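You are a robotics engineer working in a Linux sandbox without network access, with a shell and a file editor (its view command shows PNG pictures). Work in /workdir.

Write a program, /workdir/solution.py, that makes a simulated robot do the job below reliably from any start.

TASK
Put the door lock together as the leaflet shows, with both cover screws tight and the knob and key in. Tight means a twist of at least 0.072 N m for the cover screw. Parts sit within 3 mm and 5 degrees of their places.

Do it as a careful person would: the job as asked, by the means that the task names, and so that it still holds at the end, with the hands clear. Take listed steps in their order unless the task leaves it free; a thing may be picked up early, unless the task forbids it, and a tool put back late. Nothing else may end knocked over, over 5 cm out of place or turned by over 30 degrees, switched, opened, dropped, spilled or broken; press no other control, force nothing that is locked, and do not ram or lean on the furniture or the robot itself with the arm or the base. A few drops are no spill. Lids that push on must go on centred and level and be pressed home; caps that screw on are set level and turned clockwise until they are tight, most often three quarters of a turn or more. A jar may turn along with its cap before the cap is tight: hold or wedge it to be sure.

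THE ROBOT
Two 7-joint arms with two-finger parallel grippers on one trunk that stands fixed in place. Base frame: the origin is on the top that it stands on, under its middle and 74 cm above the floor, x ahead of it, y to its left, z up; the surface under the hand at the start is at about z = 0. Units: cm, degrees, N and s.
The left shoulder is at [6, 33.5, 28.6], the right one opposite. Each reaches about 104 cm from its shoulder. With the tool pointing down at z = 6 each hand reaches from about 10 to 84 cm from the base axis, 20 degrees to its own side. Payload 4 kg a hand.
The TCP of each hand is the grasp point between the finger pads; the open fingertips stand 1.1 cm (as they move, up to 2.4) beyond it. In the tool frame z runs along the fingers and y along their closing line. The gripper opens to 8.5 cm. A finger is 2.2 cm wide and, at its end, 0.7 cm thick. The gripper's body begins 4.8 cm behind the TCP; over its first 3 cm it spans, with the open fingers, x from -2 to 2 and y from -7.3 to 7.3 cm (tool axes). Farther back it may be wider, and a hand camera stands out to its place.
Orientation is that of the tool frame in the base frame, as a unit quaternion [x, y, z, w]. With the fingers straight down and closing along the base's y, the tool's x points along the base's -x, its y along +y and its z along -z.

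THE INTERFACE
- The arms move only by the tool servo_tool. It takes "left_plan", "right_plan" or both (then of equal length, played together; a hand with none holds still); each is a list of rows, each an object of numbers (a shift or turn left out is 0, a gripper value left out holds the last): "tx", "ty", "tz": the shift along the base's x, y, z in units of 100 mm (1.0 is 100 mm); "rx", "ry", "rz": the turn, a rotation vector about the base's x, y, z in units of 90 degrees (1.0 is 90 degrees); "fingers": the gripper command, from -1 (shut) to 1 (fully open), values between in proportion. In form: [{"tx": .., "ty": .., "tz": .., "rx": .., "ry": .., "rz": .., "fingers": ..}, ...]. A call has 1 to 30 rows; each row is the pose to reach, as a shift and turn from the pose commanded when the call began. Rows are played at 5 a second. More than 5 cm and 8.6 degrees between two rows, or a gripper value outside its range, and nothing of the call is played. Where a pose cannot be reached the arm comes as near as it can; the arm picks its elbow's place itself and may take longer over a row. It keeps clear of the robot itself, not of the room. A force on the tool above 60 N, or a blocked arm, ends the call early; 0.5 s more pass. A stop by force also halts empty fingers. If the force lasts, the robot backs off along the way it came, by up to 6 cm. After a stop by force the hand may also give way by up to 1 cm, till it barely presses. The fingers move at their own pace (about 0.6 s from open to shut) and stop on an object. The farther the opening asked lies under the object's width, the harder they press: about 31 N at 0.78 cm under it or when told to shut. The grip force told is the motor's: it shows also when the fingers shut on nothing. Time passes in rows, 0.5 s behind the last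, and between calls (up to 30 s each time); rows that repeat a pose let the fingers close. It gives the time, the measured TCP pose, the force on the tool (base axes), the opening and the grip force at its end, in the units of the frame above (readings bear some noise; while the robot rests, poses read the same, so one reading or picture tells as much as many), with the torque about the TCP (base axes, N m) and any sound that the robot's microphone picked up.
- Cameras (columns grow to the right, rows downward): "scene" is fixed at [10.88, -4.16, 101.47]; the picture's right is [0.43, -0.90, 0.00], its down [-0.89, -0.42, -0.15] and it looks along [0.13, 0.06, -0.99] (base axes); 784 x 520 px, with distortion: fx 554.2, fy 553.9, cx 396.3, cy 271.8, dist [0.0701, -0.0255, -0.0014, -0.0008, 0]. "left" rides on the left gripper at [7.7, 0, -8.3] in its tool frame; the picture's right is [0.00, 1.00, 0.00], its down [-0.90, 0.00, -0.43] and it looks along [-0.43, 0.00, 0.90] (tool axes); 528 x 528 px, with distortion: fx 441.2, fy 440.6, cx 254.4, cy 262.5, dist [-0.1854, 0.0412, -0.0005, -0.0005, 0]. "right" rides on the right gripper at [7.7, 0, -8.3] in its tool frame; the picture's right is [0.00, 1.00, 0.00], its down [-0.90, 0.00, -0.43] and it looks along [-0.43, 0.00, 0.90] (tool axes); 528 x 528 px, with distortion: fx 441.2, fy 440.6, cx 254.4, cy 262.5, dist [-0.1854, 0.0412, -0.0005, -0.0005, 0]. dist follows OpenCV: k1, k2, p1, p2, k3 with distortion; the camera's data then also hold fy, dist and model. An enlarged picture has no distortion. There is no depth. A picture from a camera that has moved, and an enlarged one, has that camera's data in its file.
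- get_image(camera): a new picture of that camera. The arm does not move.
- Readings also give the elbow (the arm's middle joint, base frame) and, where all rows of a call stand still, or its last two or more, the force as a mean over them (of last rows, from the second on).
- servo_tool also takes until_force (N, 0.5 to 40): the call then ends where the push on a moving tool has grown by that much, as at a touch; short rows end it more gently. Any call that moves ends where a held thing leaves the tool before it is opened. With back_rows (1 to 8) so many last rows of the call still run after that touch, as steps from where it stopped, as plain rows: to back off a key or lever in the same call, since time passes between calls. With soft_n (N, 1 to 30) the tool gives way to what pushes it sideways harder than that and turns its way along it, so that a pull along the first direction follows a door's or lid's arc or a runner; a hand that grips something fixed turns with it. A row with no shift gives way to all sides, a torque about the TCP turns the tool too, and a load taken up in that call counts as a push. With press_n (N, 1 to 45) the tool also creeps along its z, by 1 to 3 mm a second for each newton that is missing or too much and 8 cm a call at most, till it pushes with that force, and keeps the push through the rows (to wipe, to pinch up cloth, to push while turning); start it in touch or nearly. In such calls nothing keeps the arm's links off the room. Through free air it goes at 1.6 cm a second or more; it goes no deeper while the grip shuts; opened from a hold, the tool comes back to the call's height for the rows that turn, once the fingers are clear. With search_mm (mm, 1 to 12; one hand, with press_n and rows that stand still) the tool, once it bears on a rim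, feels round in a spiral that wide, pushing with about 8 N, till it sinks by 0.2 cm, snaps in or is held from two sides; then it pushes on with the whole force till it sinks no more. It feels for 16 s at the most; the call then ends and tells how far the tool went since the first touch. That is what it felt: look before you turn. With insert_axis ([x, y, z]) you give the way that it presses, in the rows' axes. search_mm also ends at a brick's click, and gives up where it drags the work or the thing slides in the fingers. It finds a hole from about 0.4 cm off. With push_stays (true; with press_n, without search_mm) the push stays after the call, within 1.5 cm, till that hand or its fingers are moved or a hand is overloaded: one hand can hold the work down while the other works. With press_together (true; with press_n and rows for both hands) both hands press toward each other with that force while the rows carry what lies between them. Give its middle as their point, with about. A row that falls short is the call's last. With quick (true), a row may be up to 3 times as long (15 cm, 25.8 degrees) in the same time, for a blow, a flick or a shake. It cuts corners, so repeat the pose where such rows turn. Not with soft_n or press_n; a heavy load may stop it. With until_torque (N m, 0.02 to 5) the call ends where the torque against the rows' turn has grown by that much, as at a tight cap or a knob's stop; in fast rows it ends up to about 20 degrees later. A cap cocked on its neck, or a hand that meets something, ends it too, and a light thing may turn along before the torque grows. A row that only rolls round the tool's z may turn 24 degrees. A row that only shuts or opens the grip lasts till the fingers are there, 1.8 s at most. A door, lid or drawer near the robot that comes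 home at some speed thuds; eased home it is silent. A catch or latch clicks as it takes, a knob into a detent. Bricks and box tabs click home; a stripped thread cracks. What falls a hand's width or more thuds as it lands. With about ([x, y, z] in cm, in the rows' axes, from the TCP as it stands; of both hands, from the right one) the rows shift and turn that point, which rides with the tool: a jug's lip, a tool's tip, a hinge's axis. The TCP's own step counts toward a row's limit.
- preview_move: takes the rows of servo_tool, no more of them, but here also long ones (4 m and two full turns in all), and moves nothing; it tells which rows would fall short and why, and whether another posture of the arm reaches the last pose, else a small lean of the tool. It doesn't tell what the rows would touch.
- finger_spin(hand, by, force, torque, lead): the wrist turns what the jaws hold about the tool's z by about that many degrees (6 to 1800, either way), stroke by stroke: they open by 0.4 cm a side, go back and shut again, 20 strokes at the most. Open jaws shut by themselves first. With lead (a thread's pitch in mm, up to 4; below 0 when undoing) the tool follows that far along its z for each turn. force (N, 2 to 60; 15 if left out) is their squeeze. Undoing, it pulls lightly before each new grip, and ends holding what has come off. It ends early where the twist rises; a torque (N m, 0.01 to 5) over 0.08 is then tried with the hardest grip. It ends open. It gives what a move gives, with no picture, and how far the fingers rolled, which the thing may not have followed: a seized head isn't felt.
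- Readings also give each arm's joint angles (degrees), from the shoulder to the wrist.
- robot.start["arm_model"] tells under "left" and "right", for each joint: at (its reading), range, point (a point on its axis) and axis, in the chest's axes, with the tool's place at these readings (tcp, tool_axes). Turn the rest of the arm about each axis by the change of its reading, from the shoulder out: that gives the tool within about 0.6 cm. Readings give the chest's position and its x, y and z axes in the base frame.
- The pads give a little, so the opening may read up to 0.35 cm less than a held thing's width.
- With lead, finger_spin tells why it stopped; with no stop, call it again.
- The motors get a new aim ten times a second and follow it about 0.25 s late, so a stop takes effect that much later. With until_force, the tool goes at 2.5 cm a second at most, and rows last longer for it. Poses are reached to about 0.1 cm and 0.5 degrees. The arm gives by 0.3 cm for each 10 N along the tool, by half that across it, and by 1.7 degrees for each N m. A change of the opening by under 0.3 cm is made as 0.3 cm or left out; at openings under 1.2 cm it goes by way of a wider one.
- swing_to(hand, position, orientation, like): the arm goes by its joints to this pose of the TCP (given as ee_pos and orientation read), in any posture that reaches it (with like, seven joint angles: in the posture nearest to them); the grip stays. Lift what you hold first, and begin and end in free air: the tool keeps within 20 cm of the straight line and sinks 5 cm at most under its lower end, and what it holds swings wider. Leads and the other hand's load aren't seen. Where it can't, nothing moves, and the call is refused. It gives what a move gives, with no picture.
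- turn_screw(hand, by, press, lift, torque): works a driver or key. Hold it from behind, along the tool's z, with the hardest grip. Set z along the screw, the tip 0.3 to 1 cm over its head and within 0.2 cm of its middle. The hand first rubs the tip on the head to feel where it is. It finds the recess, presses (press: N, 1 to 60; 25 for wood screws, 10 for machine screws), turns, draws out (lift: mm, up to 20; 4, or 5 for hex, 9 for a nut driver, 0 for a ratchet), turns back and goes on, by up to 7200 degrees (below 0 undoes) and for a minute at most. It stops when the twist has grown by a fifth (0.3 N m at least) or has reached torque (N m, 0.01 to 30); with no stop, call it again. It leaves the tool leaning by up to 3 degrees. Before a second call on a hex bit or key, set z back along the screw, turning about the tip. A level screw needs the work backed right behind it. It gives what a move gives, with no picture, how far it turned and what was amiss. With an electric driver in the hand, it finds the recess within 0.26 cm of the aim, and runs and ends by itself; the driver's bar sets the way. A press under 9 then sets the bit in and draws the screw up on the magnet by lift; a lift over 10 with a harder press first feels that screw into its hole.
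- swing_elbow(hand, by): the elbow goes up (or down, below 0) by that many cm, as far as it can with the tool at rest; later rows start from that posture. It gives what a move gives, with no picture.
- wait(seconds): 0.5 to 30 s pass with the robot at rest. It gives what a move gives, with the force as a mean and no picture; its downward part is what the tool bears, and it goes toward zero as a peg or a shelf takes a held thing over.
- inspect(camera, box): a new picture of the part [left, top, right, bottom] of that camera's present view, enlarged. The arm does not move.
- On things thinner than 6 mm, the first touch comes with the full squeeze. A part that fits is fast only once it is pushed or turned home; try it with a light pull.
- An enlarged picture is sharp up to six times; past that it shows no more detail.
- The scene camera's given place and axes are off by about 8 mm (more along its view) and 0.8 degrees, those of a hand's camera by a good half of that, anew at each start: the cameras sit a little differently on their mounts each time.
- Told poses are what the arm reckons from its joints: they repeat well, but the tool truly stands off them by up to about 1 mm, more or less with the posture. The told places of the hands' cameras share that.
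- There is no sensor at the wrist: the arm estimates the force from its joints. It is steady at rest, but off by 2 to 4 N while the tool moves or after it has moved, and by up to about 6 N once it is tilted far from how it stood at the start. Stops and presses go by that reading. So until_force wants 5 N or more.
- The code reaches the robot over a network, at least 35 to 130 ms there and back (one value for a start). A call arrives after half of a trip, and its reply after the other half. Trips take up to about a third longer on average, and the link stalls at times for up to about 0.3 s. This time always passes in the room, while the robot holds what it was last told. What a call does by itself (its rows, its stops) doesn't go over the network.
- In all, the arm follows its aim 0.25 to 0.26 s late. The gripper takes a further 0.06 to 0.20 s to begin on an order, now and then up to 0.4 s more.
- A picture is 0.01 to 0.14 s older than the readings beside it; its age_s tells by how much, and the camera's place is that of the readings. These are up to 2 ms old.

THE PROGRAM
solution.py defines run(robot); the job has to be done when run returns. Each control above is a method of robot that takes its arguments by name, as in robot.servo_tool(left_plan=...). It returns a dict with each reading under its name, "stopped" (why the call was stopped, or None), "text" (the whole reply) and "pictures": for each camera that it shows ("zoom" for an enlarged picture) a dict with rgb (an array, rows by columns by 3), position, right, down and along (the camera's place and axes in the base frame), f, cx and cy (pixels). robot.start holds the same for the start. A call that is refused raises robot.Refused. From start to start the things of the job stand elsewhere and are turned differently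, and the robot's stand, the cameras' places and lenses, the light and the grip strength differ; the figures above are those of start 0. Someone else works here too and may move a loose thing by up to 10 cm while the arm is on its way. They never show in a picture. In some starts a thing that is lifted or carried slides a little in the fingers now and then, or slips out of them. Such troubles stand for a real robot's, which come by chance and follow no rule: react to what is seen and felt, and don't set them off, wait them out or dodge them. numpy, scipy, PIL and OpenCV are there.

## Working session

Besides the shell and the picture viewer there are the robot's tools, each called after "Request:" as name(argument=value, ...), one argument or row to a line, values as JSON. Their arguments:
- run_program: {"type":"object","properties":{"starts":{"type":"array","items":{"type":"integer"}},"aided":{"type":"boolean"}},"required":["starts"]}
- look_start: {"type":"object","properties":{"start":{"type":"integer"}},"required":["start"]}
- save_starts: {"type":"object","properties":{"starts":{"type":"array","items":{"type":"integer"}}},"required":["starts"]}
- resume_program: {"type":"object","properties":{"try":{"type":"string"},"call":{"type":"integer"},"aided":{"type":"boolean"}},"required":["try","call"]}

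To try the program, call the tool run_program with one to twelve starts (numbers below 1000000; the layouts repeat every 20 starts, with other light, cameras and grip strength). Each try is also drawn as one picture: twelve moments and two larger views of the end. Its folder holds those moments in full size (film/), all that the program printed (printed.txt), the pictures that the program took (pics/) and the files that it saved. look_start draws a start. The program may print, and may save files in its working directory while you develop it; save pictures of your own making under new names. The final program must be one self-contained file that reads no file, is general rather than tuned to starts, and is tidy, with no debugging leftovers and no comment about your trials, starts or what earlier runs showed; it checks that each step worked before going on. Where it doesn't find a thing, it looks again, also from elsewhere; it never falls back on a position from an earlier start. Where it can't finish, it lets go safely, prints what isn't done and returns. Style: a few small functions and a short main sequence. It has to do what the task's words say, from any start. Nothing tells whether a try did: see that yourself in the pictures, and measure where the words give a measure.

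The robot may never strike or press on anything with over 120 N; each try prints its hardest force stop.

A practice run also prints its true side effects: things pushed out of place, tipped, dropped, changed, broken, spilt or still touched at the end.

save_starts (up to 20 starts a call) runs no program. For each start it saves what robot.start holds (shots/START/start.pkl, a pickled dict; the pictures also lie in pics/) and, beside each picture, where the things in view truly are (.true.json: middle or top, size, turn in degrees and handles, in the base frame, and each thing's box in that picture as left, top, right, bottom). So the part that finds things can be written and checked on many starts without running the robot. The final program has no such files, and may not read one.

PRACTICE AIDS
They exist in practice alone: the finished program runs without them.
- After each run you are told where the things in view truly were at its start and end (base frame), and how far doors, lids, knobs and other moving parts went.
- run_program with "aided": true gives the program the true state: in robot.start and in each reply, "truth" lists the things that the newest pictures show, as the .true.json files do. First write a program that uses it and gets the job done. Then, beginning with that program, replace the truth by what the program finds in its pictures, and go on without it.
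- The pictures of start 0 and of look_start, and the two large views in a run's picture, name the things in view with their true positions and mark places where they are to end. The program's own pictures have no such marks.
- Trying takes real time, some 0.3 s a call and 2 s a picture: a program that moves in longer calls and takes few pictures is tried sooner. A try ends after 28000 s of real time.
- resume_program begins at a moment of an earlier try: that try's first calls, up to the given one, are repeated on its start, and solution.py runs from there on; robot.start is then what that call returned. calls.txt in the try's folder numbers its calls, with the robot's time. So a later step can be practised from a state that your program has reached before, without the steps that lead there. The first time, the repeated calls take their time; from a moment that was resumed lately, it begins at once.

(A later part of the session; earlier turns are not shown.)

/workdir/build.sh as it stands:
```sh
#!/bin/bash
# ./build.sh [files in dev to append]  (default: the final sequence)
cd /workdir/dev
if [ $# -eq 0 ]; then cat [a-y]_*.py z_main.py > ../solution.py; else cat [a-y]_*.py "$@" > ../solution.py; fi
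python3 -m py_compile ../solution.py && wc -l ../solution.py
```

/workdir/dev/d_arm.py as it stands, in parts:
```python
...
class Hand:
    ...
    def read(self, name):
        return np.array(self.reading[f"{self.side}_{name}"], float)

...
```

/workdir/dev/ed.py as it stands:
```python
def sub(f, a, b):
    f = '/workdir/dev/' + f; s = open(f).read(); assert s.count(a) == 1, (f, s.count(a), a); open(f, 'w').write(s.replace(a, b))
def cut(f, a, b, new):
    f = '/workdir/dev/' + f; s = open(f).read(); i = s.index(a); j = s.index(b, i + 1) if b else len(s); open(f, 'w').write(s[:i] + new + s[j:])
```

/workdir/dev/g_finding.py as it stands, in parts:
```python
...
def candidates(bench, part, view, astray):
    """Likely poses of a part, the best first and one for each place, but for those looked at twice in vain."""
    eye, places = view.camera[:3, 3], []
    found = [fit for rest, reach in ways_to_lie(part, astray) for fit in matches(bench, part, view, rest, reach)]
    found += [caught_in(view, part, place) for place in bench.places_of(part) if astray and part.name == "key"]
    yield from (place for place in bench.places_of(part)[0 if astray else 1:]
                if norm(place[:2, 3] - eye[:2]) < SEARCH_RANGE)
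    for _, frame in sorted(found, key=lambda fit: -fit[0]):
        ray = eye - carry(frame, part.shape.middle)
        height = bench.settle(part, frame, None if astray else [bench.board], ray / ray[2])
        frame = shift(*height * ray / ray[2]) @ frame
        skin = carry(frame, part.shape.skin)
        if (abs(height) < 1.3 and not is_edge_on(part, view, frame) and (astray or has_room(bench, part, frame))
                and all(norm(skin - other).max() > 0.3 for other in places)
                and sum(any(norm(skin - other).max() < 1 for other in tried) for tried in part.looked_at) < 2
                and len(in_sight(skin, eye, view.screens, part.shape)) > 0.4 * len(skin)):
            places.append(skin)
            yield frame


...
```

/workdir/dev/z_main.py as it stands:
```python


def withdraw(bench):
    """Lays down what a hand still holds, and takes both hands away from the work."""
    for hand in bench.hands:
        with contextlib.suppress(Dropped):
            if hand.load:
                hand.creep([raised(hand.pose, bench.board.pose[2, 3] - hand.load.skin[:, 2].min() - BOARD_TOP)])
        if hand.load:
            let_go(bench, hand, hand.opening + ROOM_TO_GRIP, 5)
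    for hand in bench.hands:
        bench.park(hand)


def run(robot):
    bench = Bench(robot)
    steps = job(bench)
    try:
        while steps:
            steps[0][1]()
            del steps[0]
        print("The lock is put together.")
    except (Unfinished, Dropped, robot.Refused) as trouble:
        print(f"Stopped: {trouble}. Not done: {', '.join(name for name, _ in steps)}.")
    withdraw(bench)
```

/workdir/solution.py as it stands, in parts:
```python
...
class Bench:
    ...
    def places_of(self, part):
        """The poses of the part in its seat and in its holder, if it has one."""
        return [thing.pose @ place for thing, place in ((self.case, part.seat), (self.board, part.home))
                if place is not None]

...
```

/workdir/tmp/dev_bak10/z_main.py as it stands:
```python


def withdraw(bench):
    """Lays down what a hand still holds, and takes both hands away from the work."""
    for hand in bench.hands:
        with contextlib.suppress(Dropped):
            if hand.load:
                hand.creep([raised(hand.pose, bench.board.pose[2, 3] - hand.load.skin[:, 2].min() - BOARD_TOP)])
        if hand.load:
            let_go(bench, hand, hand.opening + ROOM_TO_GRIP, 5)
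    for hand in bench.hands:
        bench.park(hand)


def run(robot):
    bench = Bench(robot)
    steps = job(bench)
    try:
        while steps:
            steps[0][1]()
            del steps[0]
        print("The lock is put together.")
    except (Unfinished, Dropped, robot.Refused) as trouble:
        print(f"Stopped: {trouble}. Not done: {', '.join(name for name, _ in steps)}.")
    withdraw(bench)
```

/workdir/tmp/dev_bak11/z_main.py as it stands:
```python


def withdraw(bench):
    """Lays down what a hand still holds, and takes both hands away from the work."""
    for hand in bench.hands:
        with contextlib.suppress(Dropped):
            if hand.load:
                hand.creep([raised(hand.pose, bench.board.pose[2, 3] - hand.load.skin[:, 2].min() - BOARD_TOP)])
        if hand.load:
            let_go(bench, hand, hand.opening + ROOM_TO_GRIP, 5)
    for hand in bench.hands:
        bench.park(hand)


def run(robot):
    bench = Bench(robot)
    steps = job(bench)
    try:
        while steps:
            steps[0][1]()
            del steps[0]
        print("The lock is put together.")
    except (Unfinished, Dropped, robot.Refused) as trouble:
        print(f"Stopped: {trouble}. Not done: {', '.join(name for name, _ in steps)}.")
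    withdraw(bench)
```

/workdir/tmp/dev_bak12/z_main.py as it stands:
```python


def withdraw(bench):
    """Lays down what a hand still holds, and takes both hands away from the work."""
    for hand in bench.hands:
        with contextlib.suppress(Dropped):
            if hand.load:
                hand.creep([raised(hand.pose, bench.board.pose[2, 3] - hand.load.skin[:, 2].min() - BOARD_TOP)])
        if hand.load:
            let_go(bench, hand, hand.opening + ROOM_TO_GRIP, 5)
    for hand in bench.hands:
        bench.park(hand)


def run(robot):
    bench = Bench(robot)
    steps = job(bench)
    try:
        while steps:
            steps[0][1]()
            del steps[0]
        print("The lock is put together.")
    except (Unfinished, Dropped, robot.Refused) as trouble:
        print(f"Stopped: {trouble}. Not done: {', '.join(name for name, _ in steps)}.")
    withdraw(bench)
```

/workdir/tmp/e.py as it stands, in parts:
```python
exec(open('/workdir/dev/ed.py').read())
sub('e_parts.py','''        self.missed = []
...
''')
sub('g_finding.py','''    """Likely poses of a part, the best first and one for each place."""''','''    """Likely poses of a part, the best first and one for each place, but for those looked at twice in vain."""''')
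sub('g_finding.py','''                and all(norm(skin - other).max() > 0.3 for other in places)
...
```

```bash
cd /workdir; cat > /tmp/e6.py <<'E'
exec(open('/workdir/dev/ed.py').read())
sub('g_finding.py','''bench.places_of(part)[0 if astray else 1:]''','''bench.places_of(part)[0 if astray and not part.flat else 1:]''')
E
cd dev && python3 /tmp/e6.py; cd ..; ./build.sh; awk 'length>120' solution.py | wc -l; cat dev/d_arm.py | sed -n '/def run_driver/,$p'
```

```text
2077 ../solution.py
0
    def run_driver(self):
        """Runs the driver in the hand on the screw under its tip and tells whether it ended with the screw tight."""
        self.reading = self.robot.turn_screw(hand=self.side, by=3600, press=10, lift=4, torque=0.12)
        return "twist has grown" in (self.reading["stopped"] or "")

    def aiming_at(self, point, distance, yaw, pitch=0.0):
        """The tool's pose that has the point in the middle of the camera's view."""
        turned = pose(yaw=yaw, pitch=pitch) @ DOWN
        return shift(*(point - carry(turned @ self.eye, (0, 0, distance)))) @ turned

    def picture(self, points=None, margin=0.0):
        """A picture from the hand's camera, enlarged around the points (base frame) if there are any."""
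        if points is None:
            return self.robot.get_image(camera=self.side)["pictures"][self.side]
        in_camera = carry(inv(self.pose @ self.eye), points)
        pixels = np.clip(self.lens.project(in_camera), 0, self.lens.size)
        low, high = pixels.min(axis=0), pixels.max(axis=0)
        rim = margin * self.lens.focal[0] / max(in_camera[:, 2].mean(), 5)
        half = np.clip((high - low).max() / 2 + rim, 44, self.lens.size.min() / 2)
        middle = np.clip((low + high) / 2, half, self.lens.size - half)
        box = np.r_[middle - half, middle + half].round().astype(int).tolist()
        return self.robot.inspect(camera=self.side, box=box)["pictures"]["zoom"]
```

View /workdir/tmp/m.png

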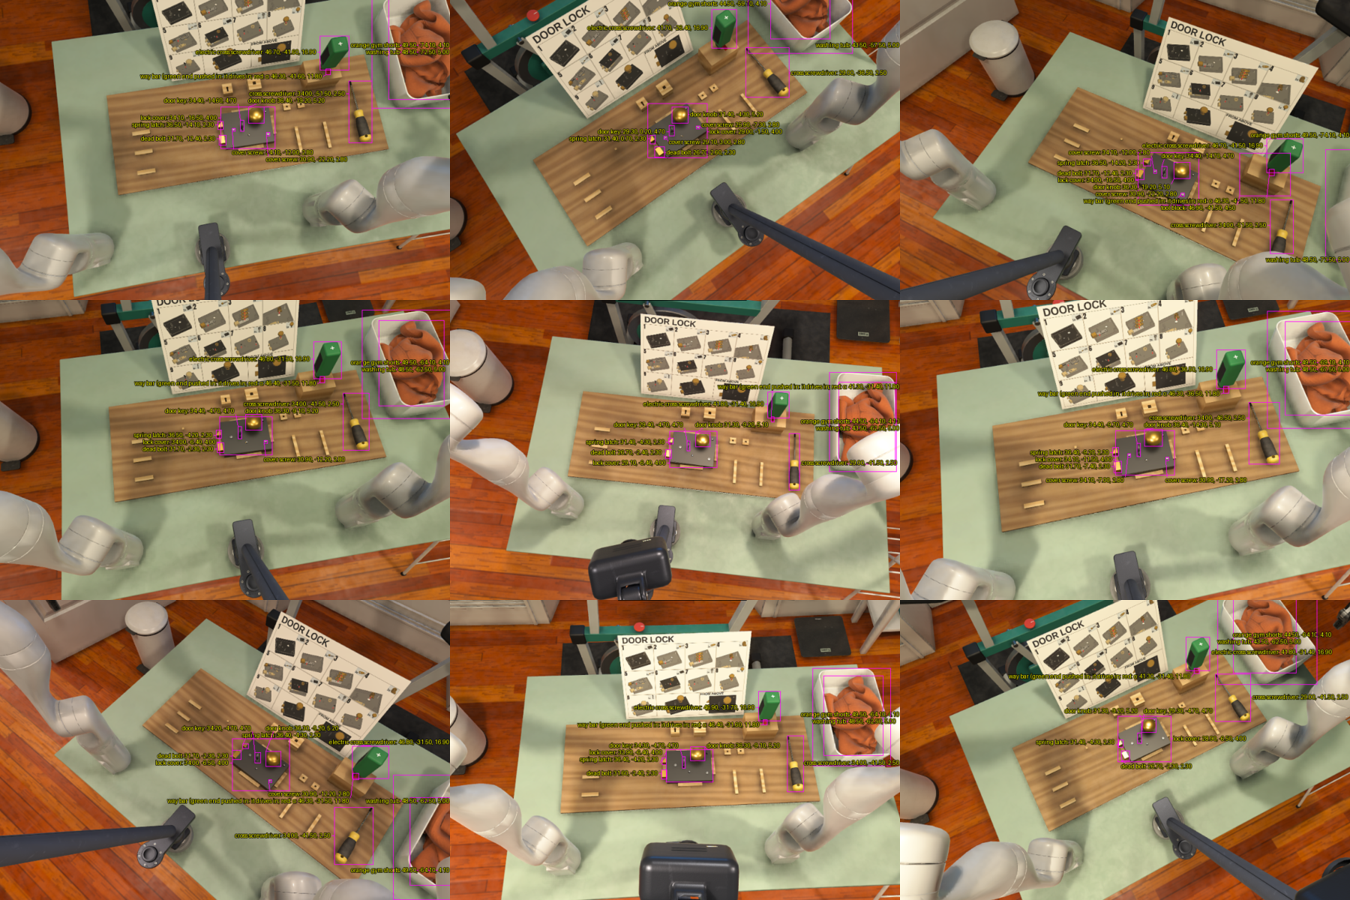

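```bash
cd /workdir && ./build.sh && wc -l solution.py && timeout 60 python3 -c "import ast;ast.parse(open('solution.py').read());print('ok')" && timeout 60 python3 -m pyflakes solution.py 2>&1 | head; cp solution.py tmp/final_069.py; grep -n "open(" solution.py | head
```

```text
2077 ../solution.py
2077 solution.py
ok
python3.13: No module named pyflakes
```

Request:
run_program(
  starts=[122,123,124,125,126,127,128,129,130,131,132],
)

```text
start 122: the program ran to its end; ended at 715 s after 466 calls; force stops 0; side effects: none; picture: runs/069_start122/film.png
truly, at the start (base frame, cm): dead bolt middle [25.6, 14.7, 1.9], turned -130.0 degrees; lock lever middle [26.0, 31.2, 2.0], turned -90.0 degrees; lock lever middle [32.2, 31.2, 2.0], turned -90.0 degrees; lock lever middle [38.4, 31.2, 2.0], turned -90.0 degrees; latch follower middle [47.8, 29.4, 2.2], turned -110.0 degrees; spring latch middle [47.5, 18.5, 1.9], turned -90.0 degrees; lock cover middle [28.0, -21.0, 2.9], turned -90.0 degrees; door knob middle [36.8, 14.1, 4.8], turned 166.0 degrees; door key middle [47.7, 2.5, 4.8], turned -90.0 degrees; cover screw middle [51.2, -11.6, 1.3], turned 86.0 degrees; cover screw middle [47.9, -11.9, 1.3], turned -117.0 degrees; electric cross screwdriver middle [46.9, -26.5, 16.9], turned -90.0 degrees; way bar (green end pushed in: it drives in; red: o middle [46.4, -26.5, 11.8], slid to 0.5 (shut -0.5, open 0.5); lock case middle [34.0, -1.5, 2.5], turned -90.0 degrees; lock work board middle [36.5, -1.5, 2.3], turned -90.0 degrees; electric cross screwdriver shaft middle [47.0, -26.5, 6.5], turned to 0.0 degrees (shut 0.0, open 360.0)
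truly, at the end (base frame, cm): dead bolt middle [31.7, 2.7, 2.3], turned -91.0 degrees; lock lever middle [31.6, 0.1, 2.6], turned -91.0 degrees; spring latch middle [36.5, 0.8, 2.3], turned -91.0 degrees; lock cover middle [34.1, -1.5, 4.0], turned -91.0 degrees; door knob middle [36.4, -4.3, 5.2], turned 178.0 degrees; door key middle [34.4, 0.3, 4.7], turned -91.0 degrees; cover screw middle [30.9, -7.2, 2.8], turned 60.0 degrees; cover screw middle [34.1, 3.0, 2.8], turned 116.0 degrees; orange gym shorts middle [49.5, -59.1, 4.1], its own corners (two of the hem, then the upper outer ends) [[53.2, -61.3, 0.6], [52.4, -53.1, 0.6], [52.0, -51.6, 3.2], [60.6, -60.2, 1.9]], the middle of its top edge [50.9, -52.1, 7.6], 17% lying open; washing tub middle [48.5, -57.5, 5.0], turned -90.0 degrees; cross screwdriver middle [34.0, -36.5, 2.5], turned 0.0 degrees
truly, parts that move: way bar (green end pushed in: it drives in; red: o slides from -5 (shut) to 5 (open) mm: 5 at the start, 5 to 5 on the way, 5 at the end; electric cross screwdriver shaft turns from 0 (shut) to 360 (open) degrees: 0 at the start, -4655.9 to 0 on the way, -4655.9 at the end
The lock is put together.

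start 123: the program ran to its end; ended at 765 s after 515 calls; force stops 0; side effects: none; picture: runs/069_start123/film.png
truly, at the start (base frame, cm): dead bolt middle [16.0, -9.1, 0.9], turned -104.0 degrees; lock lever middle [26.0, 26.2, 2.0], turned -90.0 degrees; lock lever middle [32.2, 26.2, 2.0], turned -90.0 degrees; lock lever middle [38.4, 26.2, 2.0], turned -90.0 degrees; latch follower middle [36.7, 16.6, 2.2], turned -86.0 degrees; spring latch middle [45.1, 15.0, 1.9], turned -64.0 degrees; lock cover middle [28.0, -26.0, 2.9], turned -90.0 degrees; door knob middle [44.8, -14.9, 4.8], turned -108.0 degrees; door key middle [47.7, -2.5, 4.8], turned -90.0 degrees; cover screw middle [42.5, -20.5, 1.3], turned 40.0 degrees; cover screw middle [50.4, -18.1, 1.3], turned 30.0 degrees; electric cross screwdriver middle [46.9, -31.5, 16.9], turned -90.0 degrees; way bar (green end pushed in: it drives in; red: o middle [46.4, -31.5, 11.8], slid to 0.5 (shut -0.5, open 0.5); electric cross screwdriver shaft middle [47.0, -31.5, 6.5], turned to -0.0 degrees (shut 0.0, open 360.0); tool block middle [47.0, -31.5, 4.5], turned -90.0 degrees; lock case middle [34.0, -6.5, 2.5], turned -90.0 degrees
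truly, at the end (base frame, cm): dead bolt middle [31.7, -2.4, 2.3], turned -91.0 degrees; lock lever middle [31.6, -4.8, 2.6], turned -91.0 degrees; latch follower middle [36.3, -9.2, 2.3], turned -91.0 degrees; spring latch middle [36.4, -4.2, 2.3], turned -91.0 degrees; lock cover middle [34.0, -6.5, 4.0], turned -91.0 degrees; door knob middle [36.3, -9.2, 5.2], turned -91.0 degrees; door key middle [34.3, -4.7, 4.7], turned -91.0 degrees; cover screw middle [34.1, -2.0, 2.8], turned 169.0 degrees; cover screw middle [30.9, -12.2, 2.8], turned -20.0 degrees; orange gym shorts middle [49.5, -64.1, 4.1], its own corners (two of the hem, then the upper outer ends) [[53.2, -66.3, 0.6], [52.4, -58.1, 0.6], [52.0, -56.6, 3.2], [60.6, -65.2, 1.9]], the middle of its top edge [50.9, -57.1, 7.6], 17% lying open; washing tub middle [48.5, -62.5, 5.0], turned -90.0 degrees; cross screwdriver middle [34.0, -41.5, 2.5], turned 0.0 degrees; electric cross screwdriver middle [46.7, -31.3, 16.9], turned -90.0 degrees; way bar (green end pushed in: it drives in; red: o middle [46.3, -31.4, 11.8], slid to 0.5 (shut -0.5, open 0.5)
truly, parts that move: way bar (green end pushed in: it drives in; red: o slides from -5 (shut) to 5 (open) mm: 5 at the start, 5 to 5 on the way, 5 at the end; electric cross screwdriver shaft turns from 0 (shut) to 360 (open) degrees: -0 at the start, -4616.9 to 0.2 on the way, -4616.9 at the end
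The lock is put together.

start 124: the program ran to its end; ended at 798 s after 490 calls; force stops 0; side effects: none; picture: runs/069_start124/film.png
truly, at the start (base frame, cm): dead bolt middle [13.7, -3.7, 1.6], turned 35.0 degrees; lock lever middle [21.0, 21.2, 2.0], turned -90.0 degrees; lock lever middle [27.2, 21.2, 2.0], turned -90.0 degrees; lock lever middle [33.4, 21.2, 2.0], turned -90.0 degrees; latch follower middle [35.6, 26.6, 2.2], turned -135.0 degrees; spring latch middle [41.0, 13.0, 1.9], turned -99.0 degrees; lock cover middle [23.0, -31.0, 2.9], turned -90.0 degrees; door knob middle [42.5, -16.0, 5.1], turned -90.0 degrees; door key middle [42.7, -7.5, 4.8], turned -90.0 degrees; cover screw middle [35.7, -37.8, 1.3], turned 44.0 degrees; cover screw middle [45.4, -20.7, 1.3], turned -50.0 degrees; electric cross screwdriver middle [41.9, -36.5, 16.9], turned -90.0 degrees; way bar (green end pushed in: it drives in; red: o middle [41.4, -36.5, 11.8], slid to 0.5 (shut -0.5, open 0.5); tool block middle [42.0, -36.5, 4.5], turned -90.0 degrees; lock leaflet middle [58.7, -11.5, 13.3], turned -90.0 degrees; lock work board middle [31.5, -11.5, 2.3], turned -90.0 degrees
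truly, at the end (base frame, cm): dead bolt middle [26.7, -7.3, 2.3], turned -92.0 degrees; lock lever middle [26.6, -9.8, 2.6], turned -91.0 degrees; latch follower middle [31.3, -14.2, 2.3], turned -92.0 degrees; spring latch middle [31.5, -9.2, 2.3], turned -91.0 degrees; lock cover middle [29.0, -11.5, 4.0], turned -91.0 degrees; door knob middle [31.3, -14.2, 5.2], turned -92.0 degrees; door key middle [29.3, -9.6, 4.7], turned -91.0 degrees; cover screw middle [29.1, -7.0, 2.8], turned -82.0 degrees; washing tub middle [43.5, -67.5, 5.0], turned -90.0 degrees; orange gym shorts middle [44.5, -69.1, 4.1], its own corners (two of the hem, then the upper outer ends) [[48.2, -71.3, 0.6], [47.4, -63.1, 0.6], [47.0, -61.6, 3.2], [55.6, -70.2, 1.9]], the middle of its top edge [45.9, -62.1, 7.6], 17% lying open; cross screwdriver middle [29.0, -46.5, 2.5], turned 0.0 degrees; electric cross screwdriver middle [41.8, -36.4, 16.9], turned -90.0 degrees; way bar (green end pushed in: it drives in; red: o middle [41.3, -36.4, 11.8], slid to 0.5 (shut -0.5, open 0.5); tool block middle [41.9, -36.5, 4.5], turned -90.0 degrees
truly, parts that move: way bar (green end pushed in: it drives in; red: o slides from -5 (shut) to 5 (open) mm: 5 at the start, 5 to 5 on the way, 5 at the end; electric cross screwdriver shaft turns from 0 (shut) to 360 (open) degrees: -0 at the start, -4685.2 to -0 on the way, -4685.2 at the end
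The lock is put together.

start 125: the program ran to its end; ended at 729 s after 468 calls; force stops 0; side effects: none; picture: runs/069_start125/film.png
truly, at the start (base frame, cm): dead bolt middle [14.1, -8.7, 0.9], turned -175.0 degrees; lock lever middle [26.0, 26.2, 2.0], turned -90.0 degrees; lock lever middle [32.2, 26.2, 2.0], turned -90.0 degrees; lock lever middle [38.4, 26.2, 2.0], turned -90.0 degrees; latch follower middle [51.4, 12.1, 2.2], turned -148.0 degrees; spring latch middle [46.1, 12.6, 1.9], turned 95.0 degrees; lock cover middle [28.0, -26.0, 2.9], turned -90.0 degrees; door knob middle [49.0, -18.8, 4.8], turned 97.0 degrees; door key middle [47.7, -2.5, 4.8], turned -90.0 degrees; cover screw middle [48.7, -23.2, 1.3], turned -14.0 degrees; cover screw middle [38.9, -29.3, 1.3], turned -79.0 degrees; electric cross screwdriver middle [46.9, -31.5, 16.9], turned -90.0 degrees; way bar (green end pushed in: it drives in; red: o middle [46.4, -31.5, 11.8], slid to 0.5 (shut -0.5, open 0.5); tool block middle [47.0, -31.5, 4.5], turned -90.0 degrees; cross screwdriver middle [34.0, -41.5, 2.5], turned 0.0 degrees; lock case middle [34.0, -6.5, 2.5], turned -90.0 degrees
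truly, at the end (base frame, cm): dead bolt middle [31.6, -2.3, 2.3], turned -91.0 degrees; lock lever middle [31.7, -4.8, 2.6], turned -91.0 degrees; lock lever middle [31.6, -4.7, 2.3], turned -91.0 degrees; spring latch middle [36.4, -4.2, 2.3], turned -91.0 degrees; lock cover middle [34.0, -6.5, 4.0], turned -92.0 degrees; door knob middle [36.3, -9.2, 5.2], turned 88.0 degrees; door key middle [34.3, -4.6, 4.7], turned -91.0 degrees; cover screw middle [34.1, -2.0, 2.8], turned -118.0 degrees; orange gym shorts middle [49.5, -64.1, 4.1], its own corners (two of the hem, then the upper outer ends) [[53.2, -66.3, 0.6], [52.4, -58.1, 0.6], [52.0, -56.6, 3.2], [60.6, -65.2, 1.9]], the middle of its top edge [50.9, -57.1, 7.6], 17% lying open; washing tub middle [48.5, -62.5, 5.0], turned -90.0 degrees; cross screwdriver middle [34.0, -41.5, 2.5], turned 0.0 degrees; electric cross screwdriver middle [46.7, -31.4, 16.9], turned -90.0 degrees; way bar (green end pushed in: it drives in; red: o middle [46.3, -31.4, 11.8], slid to 0.5 (shut -0.5, open 0.5)
truly, parts that move: way bar (green end pushed in: it drives in; red: o slides from -5 (shut) to 5 (open) mm: 5 at the start, 5 to 5 on the way, 5 at the end; electric cross screwdriver shaft turns from 0 (shut) to 360 (open) degrees: -0 at the start, -4618 to -0 on the way, -4618 at the end
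The lock is put together.

start 126: the program ran to its end; ended at 813 s after 521 calls; force stops 0; side effects: none; picture: runs/069_start126/film.png
truly, at the start (base frame, cm): dead bolt middle [21.5, 12.3, 1.9], turned 177.0 degrees; lock lever middle [26.0, 26.2, 2.0], turned -90.0 degrees; lock lever middle [32.2, 26.2, 2.0], turned -90.0 degrees; lock lever middle [38.4, 26.2, 2.0], turned -90.0 degrees; latch follower middle [38.6, 17.0, 2.2], turned -39.0 degrees; spring latch middle [47.2, 14.2, 1.9], turned -73.0 degrees; lock cover middle [28.0, -26.0, 2.9], turned -90.0 degrees; door knob middle [45.5, -15.6, 4.8], turned -5.0 degrees; door key middle [47.7, -2.5, 4.8], turned -90.0 degrees; cover screw middle [48.5, -22.8, 1.3], turned -79.0 degrees; cover screw middle [51.7, -0.6, 1.3], turned 41.0 degrees; electric cross screwdriver middle [46.9, -31.5, 16.9], turned -90.0 degrees; way bar (green end pushed in: it drives in; red: o middle [46.4, -31.5, 11.8], slid to 0.5 (shut -0.5, open 0.5); electric cross screwdriver shaft middle [47.0, -31.5, 6.5], turned to -0.0 degrees (shut 0.0, open 360.0); lock leaflet middle [63.7, -6.5, 13.3], turned -90.0 degrees; tool block middle [47.0, -31.5, 4.5], turned -90.0 degrees
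truly, at the end (base frame, cm): dead bolt middle [31.7, -2.3, 2.3], turned -91.0 degrees; lock lever middle [31.6, -4.8, 2.6], turned -91.0 degrees; spring latch middle [36.4, -4.2, 2.3], turned -91.0 degrees; lock cover middle [34.0, -6.5, 4.0], turned -92.0 degrees; door knob middle [36.3, -9.2, 5.1], turned -2.0 degrees; door key middle [34.4, -4.7, 4.7], turned -92.0 degrees; cover screw middle [30.9, -12.2, 2.8], turned 89.0 degrees; cover screw middle [34.1, -2.0, 2.8], turned -159.0 degrees; orange gym shorts middle [49.5, -64.1, 4.1], its own corners (two of the hem, then the upper outer ends) [[53.2, -66.3, 0.6], [52.4, -58.1, 0.6], [52.0, -56.6, 3.2], [60.6, -65.2, 1.9]], the middle of its top edge [50.9, -57.1, 7.6], 17% lying open; washing tub middle [48.5, -62.5, 5.0], turned -90.0 degrees; cross screwdriver middle [34.0, -41.5, 2.5], turned 0.0 degrees; electric cross screwdriver middle [46.7, -31.4, 16.9], turned -90.0 degrees; way bar (green end pushed in: it drives in; red: o middle [46.3, -31.4, 11.8], slid to 0.5 (shut -0.5, open 0.5)
truly, parts that move: way bar (green end pushed in: it drives in; red: o slides from -5 (shut) to 5 (open) mm: 5 at the start, 5 to 5 on the way, 5 at the end; electric cross screwdriver shaft turns from 0 (shut) to 360 (open) degrees: -0 at the start, -4689.4 to 0.3 on the way, -4689.4 at the end
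The lock is put together.

start 127: the program ran to its end; ended at 770 s after 486 calls; force stops 0; side effects: none; picture: runs/069_start127/film.png
truly, at the start (base frame, cm): dead bolt middle [20.2, 3.9, 1.9], turned 101.0 degrees; lock lever middle [26.0, 26.2, 2.0], turned -90.0 degrees; lock lever middle [32.2, 26.2, 2.0], turned -90.0 degrees; lock lever middle [38.4, 26.2, 2.0], turned -90.0 degrees; latch follower middle [42.7, 20.4, 2.2], turned -46.0 degrees; spring latch middle [42.7, 11.5, 1.9], turned -142.0 degrees; lock cover middle [28.0, -26.0, 2.9], turned -90.0 degrees; door knob middle [46.9, -21.2, 4.8], turned -66.0 degrees; door key middle [47.7, -2.5, 4.8], turned -90.0 degrees; cover screw middle [46.4, 1.8, 1.3], turned -3.0 degrees; cover screw middle [49.5, -6.6, 1.3], turned -69.0 degrees; electric cross screwdriver middle [46.9, -31.5, 16.9], turned -90.0 degrees; way bar (green end pushed in: it drives in; red: o middle [46.4, -31.5, 11.8], slid to 0.5 (shut -0.5, open 0.5); electric cross screwdriver shaft middle [47.0, -31.5, 6.5], turned to -0.0 degrees (shut 0.0, open 360.0); tool block middle [47.0, -31.5, 4.5], turned -90.0 degrees; lock case middle [34.0, -6.5, 2.5], turned -90.0 degrees
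truly, at the end (base frame, cm): dead bolt middle [31.7, -2.3, 2.3], turned -91.0 degrees; lock lever middle [31.7, -4.8, 2.6], turned -92.0 degrees; spring latch middle [36.5, -4.2, 2.3], turned -91.0 degrees; lock cover middle [34.1, -6.4, 4.0], turned -91.0 degrees; door knob middle [36.4, -9.1, 5.2], turned -91.0 degrees; door key middle [34.3, -4.7, 4.7], turned -93.0 degrees; cover screw middle [30.9, -12.2, 2.8], turned 0.0 degrees; cover screw middle [34.1, -2.0, 2.8], turned 177.0 degrees; orange gym shorts middle [49.5, -64.1, 4.1], its own corners (two of the hem, then the upper outer ends) [[53.2, -66.3, 0.6], [52.4, -58.1, 0.6], [52.0, -56.6, 3.2], [60.6, -65.2, 1.9]], the middle of its top edge [50.9, -57.1, 7.6], 17% lying open; washing tub middle [48.5, -62.5, 5.0], turned -90.0 degrees; cross screwdriver middle [34.0, -41.5, 2.5], turned 0.0 degrees; electric cross screwdriver middle [46.8, -31.4, 16.9], turned -90.0 degrees; way bar (green end pushed in: it drives in; red: o middle [46.4, -31.4, 11.8], slid to 0.5 (shut -0.5, open 0.5)
truly, parts that move: way bar (green end pushed in: it drives in; red: o slides from -5 (shut) to 5 (open) mm: 5 at the start, 5 to 5 on the way, 5 at the end; electric cross screwdriver shaft turns from 0 (shut) to 360 (open) degrees: -0 at the start, -4685.8 to -0 on the way, -4685.8 at the end
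The lock is put together.

start 128: the program ran to its end; ended at 818 s after 506 calls; force stops 0; side effects: none; picture: runs/069_start128/film.png
truly, at the start (base frame, cm): dead bolt middle [10.4, 0.8, 0.9], turned 125.0 degrees; lock lever middle [21.0, 26.2, 2.0], turned -90.0 degrees; lock lever middle [27.2, 26.2, 2.0], turned -90.0 degrees; lock lever middle [33.4, 26.2, 2.0], turned -90.0 degrees; latch follower middle [30.3, 14.3, 2.2], turned -153.0 degrees; spring latch middle [42.9, 24.4, 1.9], turned -70.0 degrees; lock cover middle [23.0, -26.0, 2.9], turned -90.0 degrees; door knob middle [41.6, 7.0, 4.8], turned -87.0 degrees; door key middle [42.7, -2.5, 4.8], turned -90.0 degrees; cover screw middle [38.2, -16.0, 1.3], turned 28.0 degrees; cover screw middle [32.1, -30.0, 1.3], turned -44.0 degrees; electric cross screwdriver middle [41.9, -31.5, 16.9], turned -90.0 degrees; way bar (green end pushed in: it drives in; red: o middle [41.4, -31.5, 11.8], slid to 0.5 (shut -0.5, open 0.5); electric cross screwdriver shaft middle [42.0, -31.5, 6.5], turned to -0.0 degrees (shut 0.0, open 360.0); tool block middle [42.0, -31.5, 4.5], turned -90.0 degrees; lock leaflet middle [58.7, -6.5, 13.3], turned -90.0 degrees
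truly, at the end (base frame, cm): dead bolt middle [26.7, -2.4, 2.3], turned -91.0 degrees; lock lever middle [26.6, -4.8, 2.6], turned -91.0 degrees; latch follower middle [31.4, -9.2, 2.3], turned -89.0 degrees; spring latch middle [31.4, -4.2, 2.3], turned -91.0 degrees; lock cover middle [29.0, -6.4, 4.0], turned -92.0 degrees; door knob middle [31.4, -9.1, 5.2], turned -89.0 degrees; door key middle [29.4, -4.7, 4.7], turned -87.0 degrees; cover screw middle [29.1, -2.0, 2.8], turned 9.0 degrees; cover screw middle [25.9, -12.2, 2.8], turned -117.0 degrees; orange gym shorts middle [44.5, -64.1, 4.1], its own corners (two of the hem, then the upper outer ends) [[48.2, -66.3, 0.6], [47.4, -58.1, 0.6], [47.0, -56.6, 3.2], [55.6, -65.2, 1.9]], the middle of its top edge [45.9, -57.1, 7.6], 17% lying open; washing tub middle [43.5, -62.5, 5.0], turned -90.0 degrees; cross screwdriver middle [29.0, -41.5, 2.5], turned 0.0 degrees; electric cross screwdriver middle [41.9, -31.4, 16.9], turned -90.0 degrees; way bar (green end pushed in: it drives in; red: o middle [41.5, -31.4, 11.8], slid to 0.5 (shut -0.5, open 0.5); electric cross screwdriver shaft middle [42.1, -31.4, 6.5], turned to -4665.5 degrees (shut 0.0, open 360.0)
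truly, parts that move: way bar (green end pushed in: it drives in; red: o slides from -5 (shut) to 5 (open) mm: 5 at the start, 5 to 5 on the way, 5 at the end; electric cross screwdriver shaft turns from 0 (shut) to 360 (open) degrees: -0 at the start, -4665.5 to -0 on the way, -4665.5 at the end
The lock is put together.

start 129: the program ran to its end; ended at 806 s after 493 calls; force stops 0; side effects: none; picture: runs/069_start129/film.png
truly, at the start (base frame, cm): dead bolt middle [24.9, 27.6, 1.9], turned 152.0 degrees; lock lever middle [21.0, 36.2, 2.0], turned -90.0 degrees; lock lever middle [27.2, 36.2, 2.0], turned -90.0 degrees; lock lever middle [33.4, 36.2, 2.0], turned -90.0 degrees; latch follower middle [36.9, 44.8, 2.2], turned 0.0 degrees; spring latch middle [46.1, 30.8, 1.8], turned 178.0 degrees; lock cover middle [23.0, -16.0, 2.9], turned -90.0 degrees; door knob middle [44.3, -6.8, 4.8], turned -153.0 degrees; door key middle [42.7, 7.5, 4.8], turned -90.0 degrees; cover screw middle [37.6, 3.2, 1.3], turned -45.0 degrees; cover screw middle [33.3, -18.1, 1.3], turned -165.0 degrees; electric cross screwdriver middle [41.9, -21.5, 16.9], turned -90.0 degrees; way bar (green end pushed in: it drives in; red: o middle [41.4, -21.5, 11.8], slid to 0.5 (shut -0.5, open 0.5); lock leaflet middle [59.1, 5.1, 13.3], turned -90.0 degrees; electric cross screwdriver shaft middle [42.0, -21.5, 6.5], turned to -0.0 degrees (shut 0.0, open 360.0); tool block middle [42.0, -21.5, 4.5], turned -90.0 degrees
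truly, at the end (base frame, cm): dead bolt middle [26.7, 7.7, 2.3], turned -91.0 degrees; lock lever middle [26.6, 5.2, 2.6], turned -91.0 degrees; spring latch middle [31.5, 5.8, 2.3], turned -91.0 degrees; lock cover middle [29.0, 3.5, 4.0], turned -91.0 degrees; door knob middle [31.3, 0.8, 5.2], turned 178.0 degrees; door key middle [29.4, 5.4, 4.7], turned -91.0 degrees; cover screw middle [29.1, 8.0, 2.8], turned -94.0 degrees; cover screw middle [25.9, -2.2, 2.8], turned 143.0 degrees; orange gym shorts middle [44.5, -54.1, 4.1], its own corners (two of the hem, then the upper outer ends) [[48.2, -56.3, 0.6], [47.4, -48.1, 0.6], [47.0, -46.6, 3.2], [55.6, -55.2, 1.9]], the middle of its top edge [45.9, -47.1, 7.6], 17% lying open; washing tub middle [43.5, -52.5, 5.0], turned -90.0 degrees; cross screwdriver middle [29.0, -31.5, 2.5], turned 0.0 degrees
truly, parts that move: way bar (green end pushed in: it drives in; red: o slides from -5 (shut) to 5 (open) mm: 5 at the start, 5 to 5 on the way, 5 at the end; electric cross screwdriver shaft turns from 0 (shut) to 360 (open) degrees: -0 at the start, -4632.1 to 0.2 on the way, -4632.1 at the end
The lock is put together.

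start 130: the program ran to its end; ended at 759 s after 483 calls; force stops 0; side effects: none; picture: runs/069_start130/film.png
truly, at the start (base frame, cm): dead bolt middle [23.2, -0.5, 1.9], turned 91.0 degrees; lock lever middle [26.0, 21.2, 2.0], turned -90.0 degrees; lock lever middle [32.2, 21.2, 2.0], turned -90.0 degrees; lock lever middle [38.4, 21.2, 2.0], turned -90.0 degrees; latch follower middle [40.0, 28.8, 2.2], turned -150.0 degrees; spring latch middle [51.3, 16.5, 1.9], turned -37.0 degrees; lock cover middle [28.0, -31.0, 2.9], turned -90.0 degrees; door knob middle [45.0, -26.6, 4.8], turned 92.0 degrees; door key middle [47.7, -7.5, 4.8], turned -90.0 degrees; cover screw middle [40.3, -32.5, 1.3], turned -132.0 degrees; cover screw middle [40.6, -37.3, 1.3], turned -60.0 degrees; electric cross screwdriver middle [46.9, -36.5, 16.9], turned -90.0 degrees; way bar (green end pushed in: it drives in; red: o middle [46.4, -36.5, 11.8], slid to 0.5 (shut -0.5, open 0.5); electric cross screwdriver shaft middle [47.0, -36.5, 6.5], turned to -0.0 degrees (shut 0.0, open 360.0); tool block middle [47.0, -36.5, 4.5], turned -90.0 degrees; lock leaflet middle [64.3, -14.2, 13.3], turned -90.0 degrees
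truly, at the end (base frame, cm): dead bolt middle [31.7, -7.4, 2.3], turned -91.0 degrees; lock lever middle [31.6, -9.8, 2.6], turned -91.0 degrees; lock lever middle [31.6, -9.8, 2.3], turned -91.0 degrees; lock lever middle [31.6, -9.9, 2.0], turned -91.0 degrees; latch follower middle [36.4, -14.4, 2.3], turned -91.0 degrees; spring latch middle [36.5, -9.2, 2.3], turned -91.0 degrees; lock cover middle [34.0, -11.5, 4.0], turned -91.0 degrees; door knob middle [36.3, -14.3, 5.2], turned 89.0 degrees; door key middle [34.3, -9.7, 4.7], turned -91.0 degrees; cover screw middle [34.1, -7.0, 2.8], turned -135.0 degrees; cover screw middle [30.9, -17.3, 2.8], turned -39.0 degrees; cross screwdriver middle [34.0, -46.5, 2.5], turned 0.0 degrees; washing tub middle [48.5, -67.5, 5.0], turned -90.0 degrees; orange gym shorts middle [49.5, -69.1, 4.1], its own corners (two of the hem, then the upper outer ends) [[53.2, -71.3, 0.6], [52.4, -63.1, 0.6], [52.0, -61.6, 3.2], [60.6, -70.2, 1.9]], the middle of its top edge [50.9, -62.1, 7.6], 17% lying open; electric cross screwdriver middle [46.8, -36.4, 16.9], turned -90.0 degrees; way bar (green end pushed in: it drives in; red: o middle [46.4, -36.4, 11.8], slid to 0.5 (shut -0.5, open 0.5)
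truly, parts that move: way bar (green end pushed in: it drives in; red: o slides from -5 (shut) to 5 (open) mm: 5 at the start, 5 to 5 on the way, 5 at the end; electric cross screwdriver shaft turns from 0 (shut) to 360 (open) degrees: -0 at the start, -4669.3 to 0.1 on the way, -4669.3 at the end
The lock is put together.

start 131: the program ran to its end; ended at 780 s after 493 calls; force stops 0; side effects: none; picture: runs/069_start131/film.png
truly, at the start (base frame, cm): dead bolt middle [22.6, 19.3, 1.9], turned -160.0 degrees; lock lever middle [26.0, 31.2, 2.0], turned -90.0 degrees; lock lever middle [32.2, 31.2, 2.0], turned -90.0 degrees; lock lever middle [38.4, 31.2, 2.0], turned -90.0 degrees; latch follower middle [47.2, 35.7, 2.2], turned 37.0 degrees; spring latch middle [44.3, 22.8, 1.9], turned -157.0 degrees; lock cover middle [28.0, -21.0, 2.9], turned -90.0 degrees; door knob middle [47.5, -6.0, 5.1], turned -90.0 degrees; door key middle [47.7, 2.5, 4.8], turned -90.0 degrees; cover screw middle [51.5, -11.3, 1.3], turned -62.0 degrees; cover screw middle [35.3, 10.2, 1.3], turned -52.0 degrees; electric cross screwdriver middle [46.9, -26.5, 16.9], turned -90.0 degrees; way bar (green end pushed in: it drives in; red: o middle [46.4, -26.5, 11.8], slid to 0.5 (shut -0.5, open 0.5); lock leaflet middle [64.2, -13.2, 13.3], turned -90.0 degrees; lock work board middle [36.5, -1.5, 2.3], turned -90.0 degrees; lock case middle [34.0, -1.5, 2.5], turned -90.0 degrees
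truly, at the end (base frame, cm): dead bolt middle [31.7, 2.6, 2.3], turned -91.0 degrees; lock lever middle [31.6, 0.2, 2.6], turned -92.0 degrees; spring latch middle [36.4, 0.8, 2.3], turned -91.0 degrees; lock cover middle [34.0, -1.5, 4.0], turned -92.0 degrees; door knob middle [36.3, -4.2, 5.1], turned -92.0 degrees; door key middle [34.4, 0.3, 4.7], turned -93.0 degrees; cover screw middle [30.9, -7.2, 2.8], turned 38.0 degrees; cover screw middle [34.1, 3.0, 2.8], turned 31.0 degrees; orange gym shorts middle [49.5, -59.1, 4.1], its own corners (two of the hem, then the upper outer ends) [[53.2, -61.3, 0.6], [52.4, -53.1, 0.6], [52.0, -51.6, 3.2], [60.6, -60.2, 1.9]], the middle of its top edge [50.9, -52.1, 7.6], 17% lying open; washing tub middle [48.5, -57.5, 5.0], turned -90.0 degrees; cross screwdriver middle [34.0, -36.5, 2.5], turned 0.0 degrees
truly, parts that move: way bar (green end pushed in: it drives in; red: o slides from -5 (shut) to 5 (open) mm: 5 at the start, 5 to 5 on the way, 5 at the end; electric cross screwdriver shaft turns from 0 (shut) to 360 (open) degrees: -0 at the start, -4665.5 to -0 on the way, -4665.5 at the end
The lock is put together.

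start 132: the program ran to its end; ended at 775 s after 507 calls; force stops 0; side effects: none; picture: runs/069_start132/film.png
truly, at the start (base frame, cm): dead bolt middle [20.5, 9.0, 1.9], turned 161.0 degrees; lock lever middle [26.0, 16.2, 2.0], turned -90.0 degrees; lock lever middle [32.2, 16.2, 2.0], turned -90.0 degrees; lock lever middle [38.4, 16.2, 2.0], turned -90.0 degrees; latch follower middle [50.5, 5.0, 2.2], turned -179.0 degrees; spring latch middle [50.2, 15.7, 1.9], turned -110.0 degrees; lock cover middle [28.0, -36.0, 2.9], turned -90.0 degrees; door knob middle [46.4, -27.7, 4.8], turned -14.0 degrees; door key middle [47.7, -12.5, 4.8], turned -90.0 degrees; cover screw middle [43.0, -3.8, 1.3], turned 38.0 degrees; cover screw middle [50.4, -33.8, 1.3], turned 13.0 degrees; electric cross screwdriver middle [46.9, -41.5, 16.9], turned -90.0 degrees; way bar (green end pushed in: it drives in; red: o middle [46.4, -41.5, 11.8], slid to 0.5 (shut -0.5, open 0.5); electric cross screwdriver shaft middle [47.0, -41.5, 6.5], turned to -0.0 degrees (shut 0.0, open 360.0); tool block middle [47.0, -41.5, 4.5], turned -90.0 degrees; lock leaflet middle [63.7, -16.5, 13.3], turned -90.0 degrees
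truly, at the end (base frame, cm): dead bolt middle [31.7, -12.4, 2.3], turned -91.0 degrees; lock lever middle [31.6, -14.9, 2.6], turned -91.0 degrees; lock lever middle [31.6, -14.8, 2.3], turned -91.0 degrees; lock lever middle [31.6, -14.8, 2.0], turned -91.0 degrees; latch follower middle [36.3, -19.3, 2.3], turned -92.0 degrees; spring latch middle [36.4, -14.2, 2.3], turned -91.0 degrees; lock cover middle [34.0, -16.5, 4.0], turned -91.0 degrees; door knob middle [36.4, -19.2, 5.2], turned -2.0 degrees; door key middle [34.4, -14.6, 4.7], turned -92.0 degrees; cover screw middle [34.1, -12.0, 2.8], turned -117.0 degrees; cover screw middle [30.9, -22.2, 2.8], turned -59.0 degrees; cross screwdriver middle [34.0, -51.5, 2.5], turned 0.0 degrees; electric cross screwdriver middle [46.9, -41.4, 16.9], turned -90.0 degrees; way bar (green end pushed in: it drives in; red: o middle [46.4, -41.4, 11.9], slid to 0.5 (shut -0.5, open 0.5); washing tub middle [48.5, -72.5, 5.0], turned -90.0 degrees; orange gym shorts middle [49.5, -74.1, 4.1], its own corners (two of the hem, then the upper outer ends) [[53.2, -76.3, 0.6], [52.4, -68.1, 0.6], [52.0, -66.6, 3.2], [60.6, -75.2, 1.9]], the middle of its top edge [50.9, -67.1, 7.6], 17% lying open
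truly, parts that move: way bar (green end pushed in: it drives in; red: o slides from -5 (shut) to 5 (open) mm: 5 at the start, 5 to 5 on the way, 5 at the end; electric cross screwdriver shaft turns from 0 (shut) to 360 (open) degrees: -0 at the start, -4565.2 to 0.1 on the way, -4565.1 at the end
The lock is put together.
```

```bash
cd /workdir && for s in 122 123 124 125 126 127 128 129 130 131 132; do d=runs/069_start$s; echo "== $s: $(cat $d/printed.txt | tr '\n' '|' | cut -c1-300)  pics: $(ls $d/pics/*.png | wc -l)"; done; ls runs/069_start124 runs/069_start124/film; ls runs/069_start124/pics | tail -12; tail -30 runs/069_start124/calls.txt | cut -c1-220; grep -n "turn_screw" runs/069_start124/calls.txt | cut -c1-400
```

```text
== 122: The lock is put together.|  pics: 167
== 123: The lock is put together.|  pics: 174
== 124: The lock is put together.|  pics: 169
== 125: The lock is put together.|  pics: 178
== 126: The lock is put together.|  pics: 185
== 127: The lock is put together.|  pics: 171
== 128: The lock is put together.|  pics: 169
== 129: The lock is put together.|  pics: 178
== 130: The lock is put together.|  pics: 176
== 131: The lock is put together.|  pics: 169
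== 132: The lock is put together.|  pics: 181
runs/069_start124:
calls.txt
film
film.png
pics
printed.txt
solution.py

runs/069_start124/film:
00_0s.png
01_26s.png
02_73s.png
03_102s.png
04_132s.png
05_191s.png
06_243s.png
07_336s.png
08_427s.png
09_532s.png
10_748s.png
11_798s.png
525_right.json
525_right.png
526_zoom.json
526_zoom.png
529_right.json
529_right.png
530_zoom.json
530_zoom.png
534_right.json
534_right.png
535_zoom.json
535_zoom.png
461 756.8 s inspect
462 758.8 s servo_tool
463 764.6 s swing_to
464 764.8 s preview_move
465 767.6 s servo_tool
466 767.7 s inspect
467 769.2 s servo_tool
468 769.3 s inspect
469 770.3 s servo_tool
470 773.5 s servo_tool
471 774.7 s servo_tool
472 775.0 s preview_move
473 777.6 s servo_tool
474 777.7 s get_image
475 778.0 s inspect
476 779.6 s servo_tool
477 779.7 s get_image
478 779.9 s inspect
479 780.8 s servo_tool
480 783.9 s servo_tool
481 784.0 s get_image
482 784.2 s inspect
483 785.6 s servo_tool
484 787.6 s servo_tool
485 787.8 s get_image
486 788.0 s inspect
487 790.0 s servo_tool
488 796.6 s swing_to
489 796.8 s preview_move
490 798.4 s servo_tool
407:407 671.2 s turn_screw
419:419 703.8 s turn_screw
```

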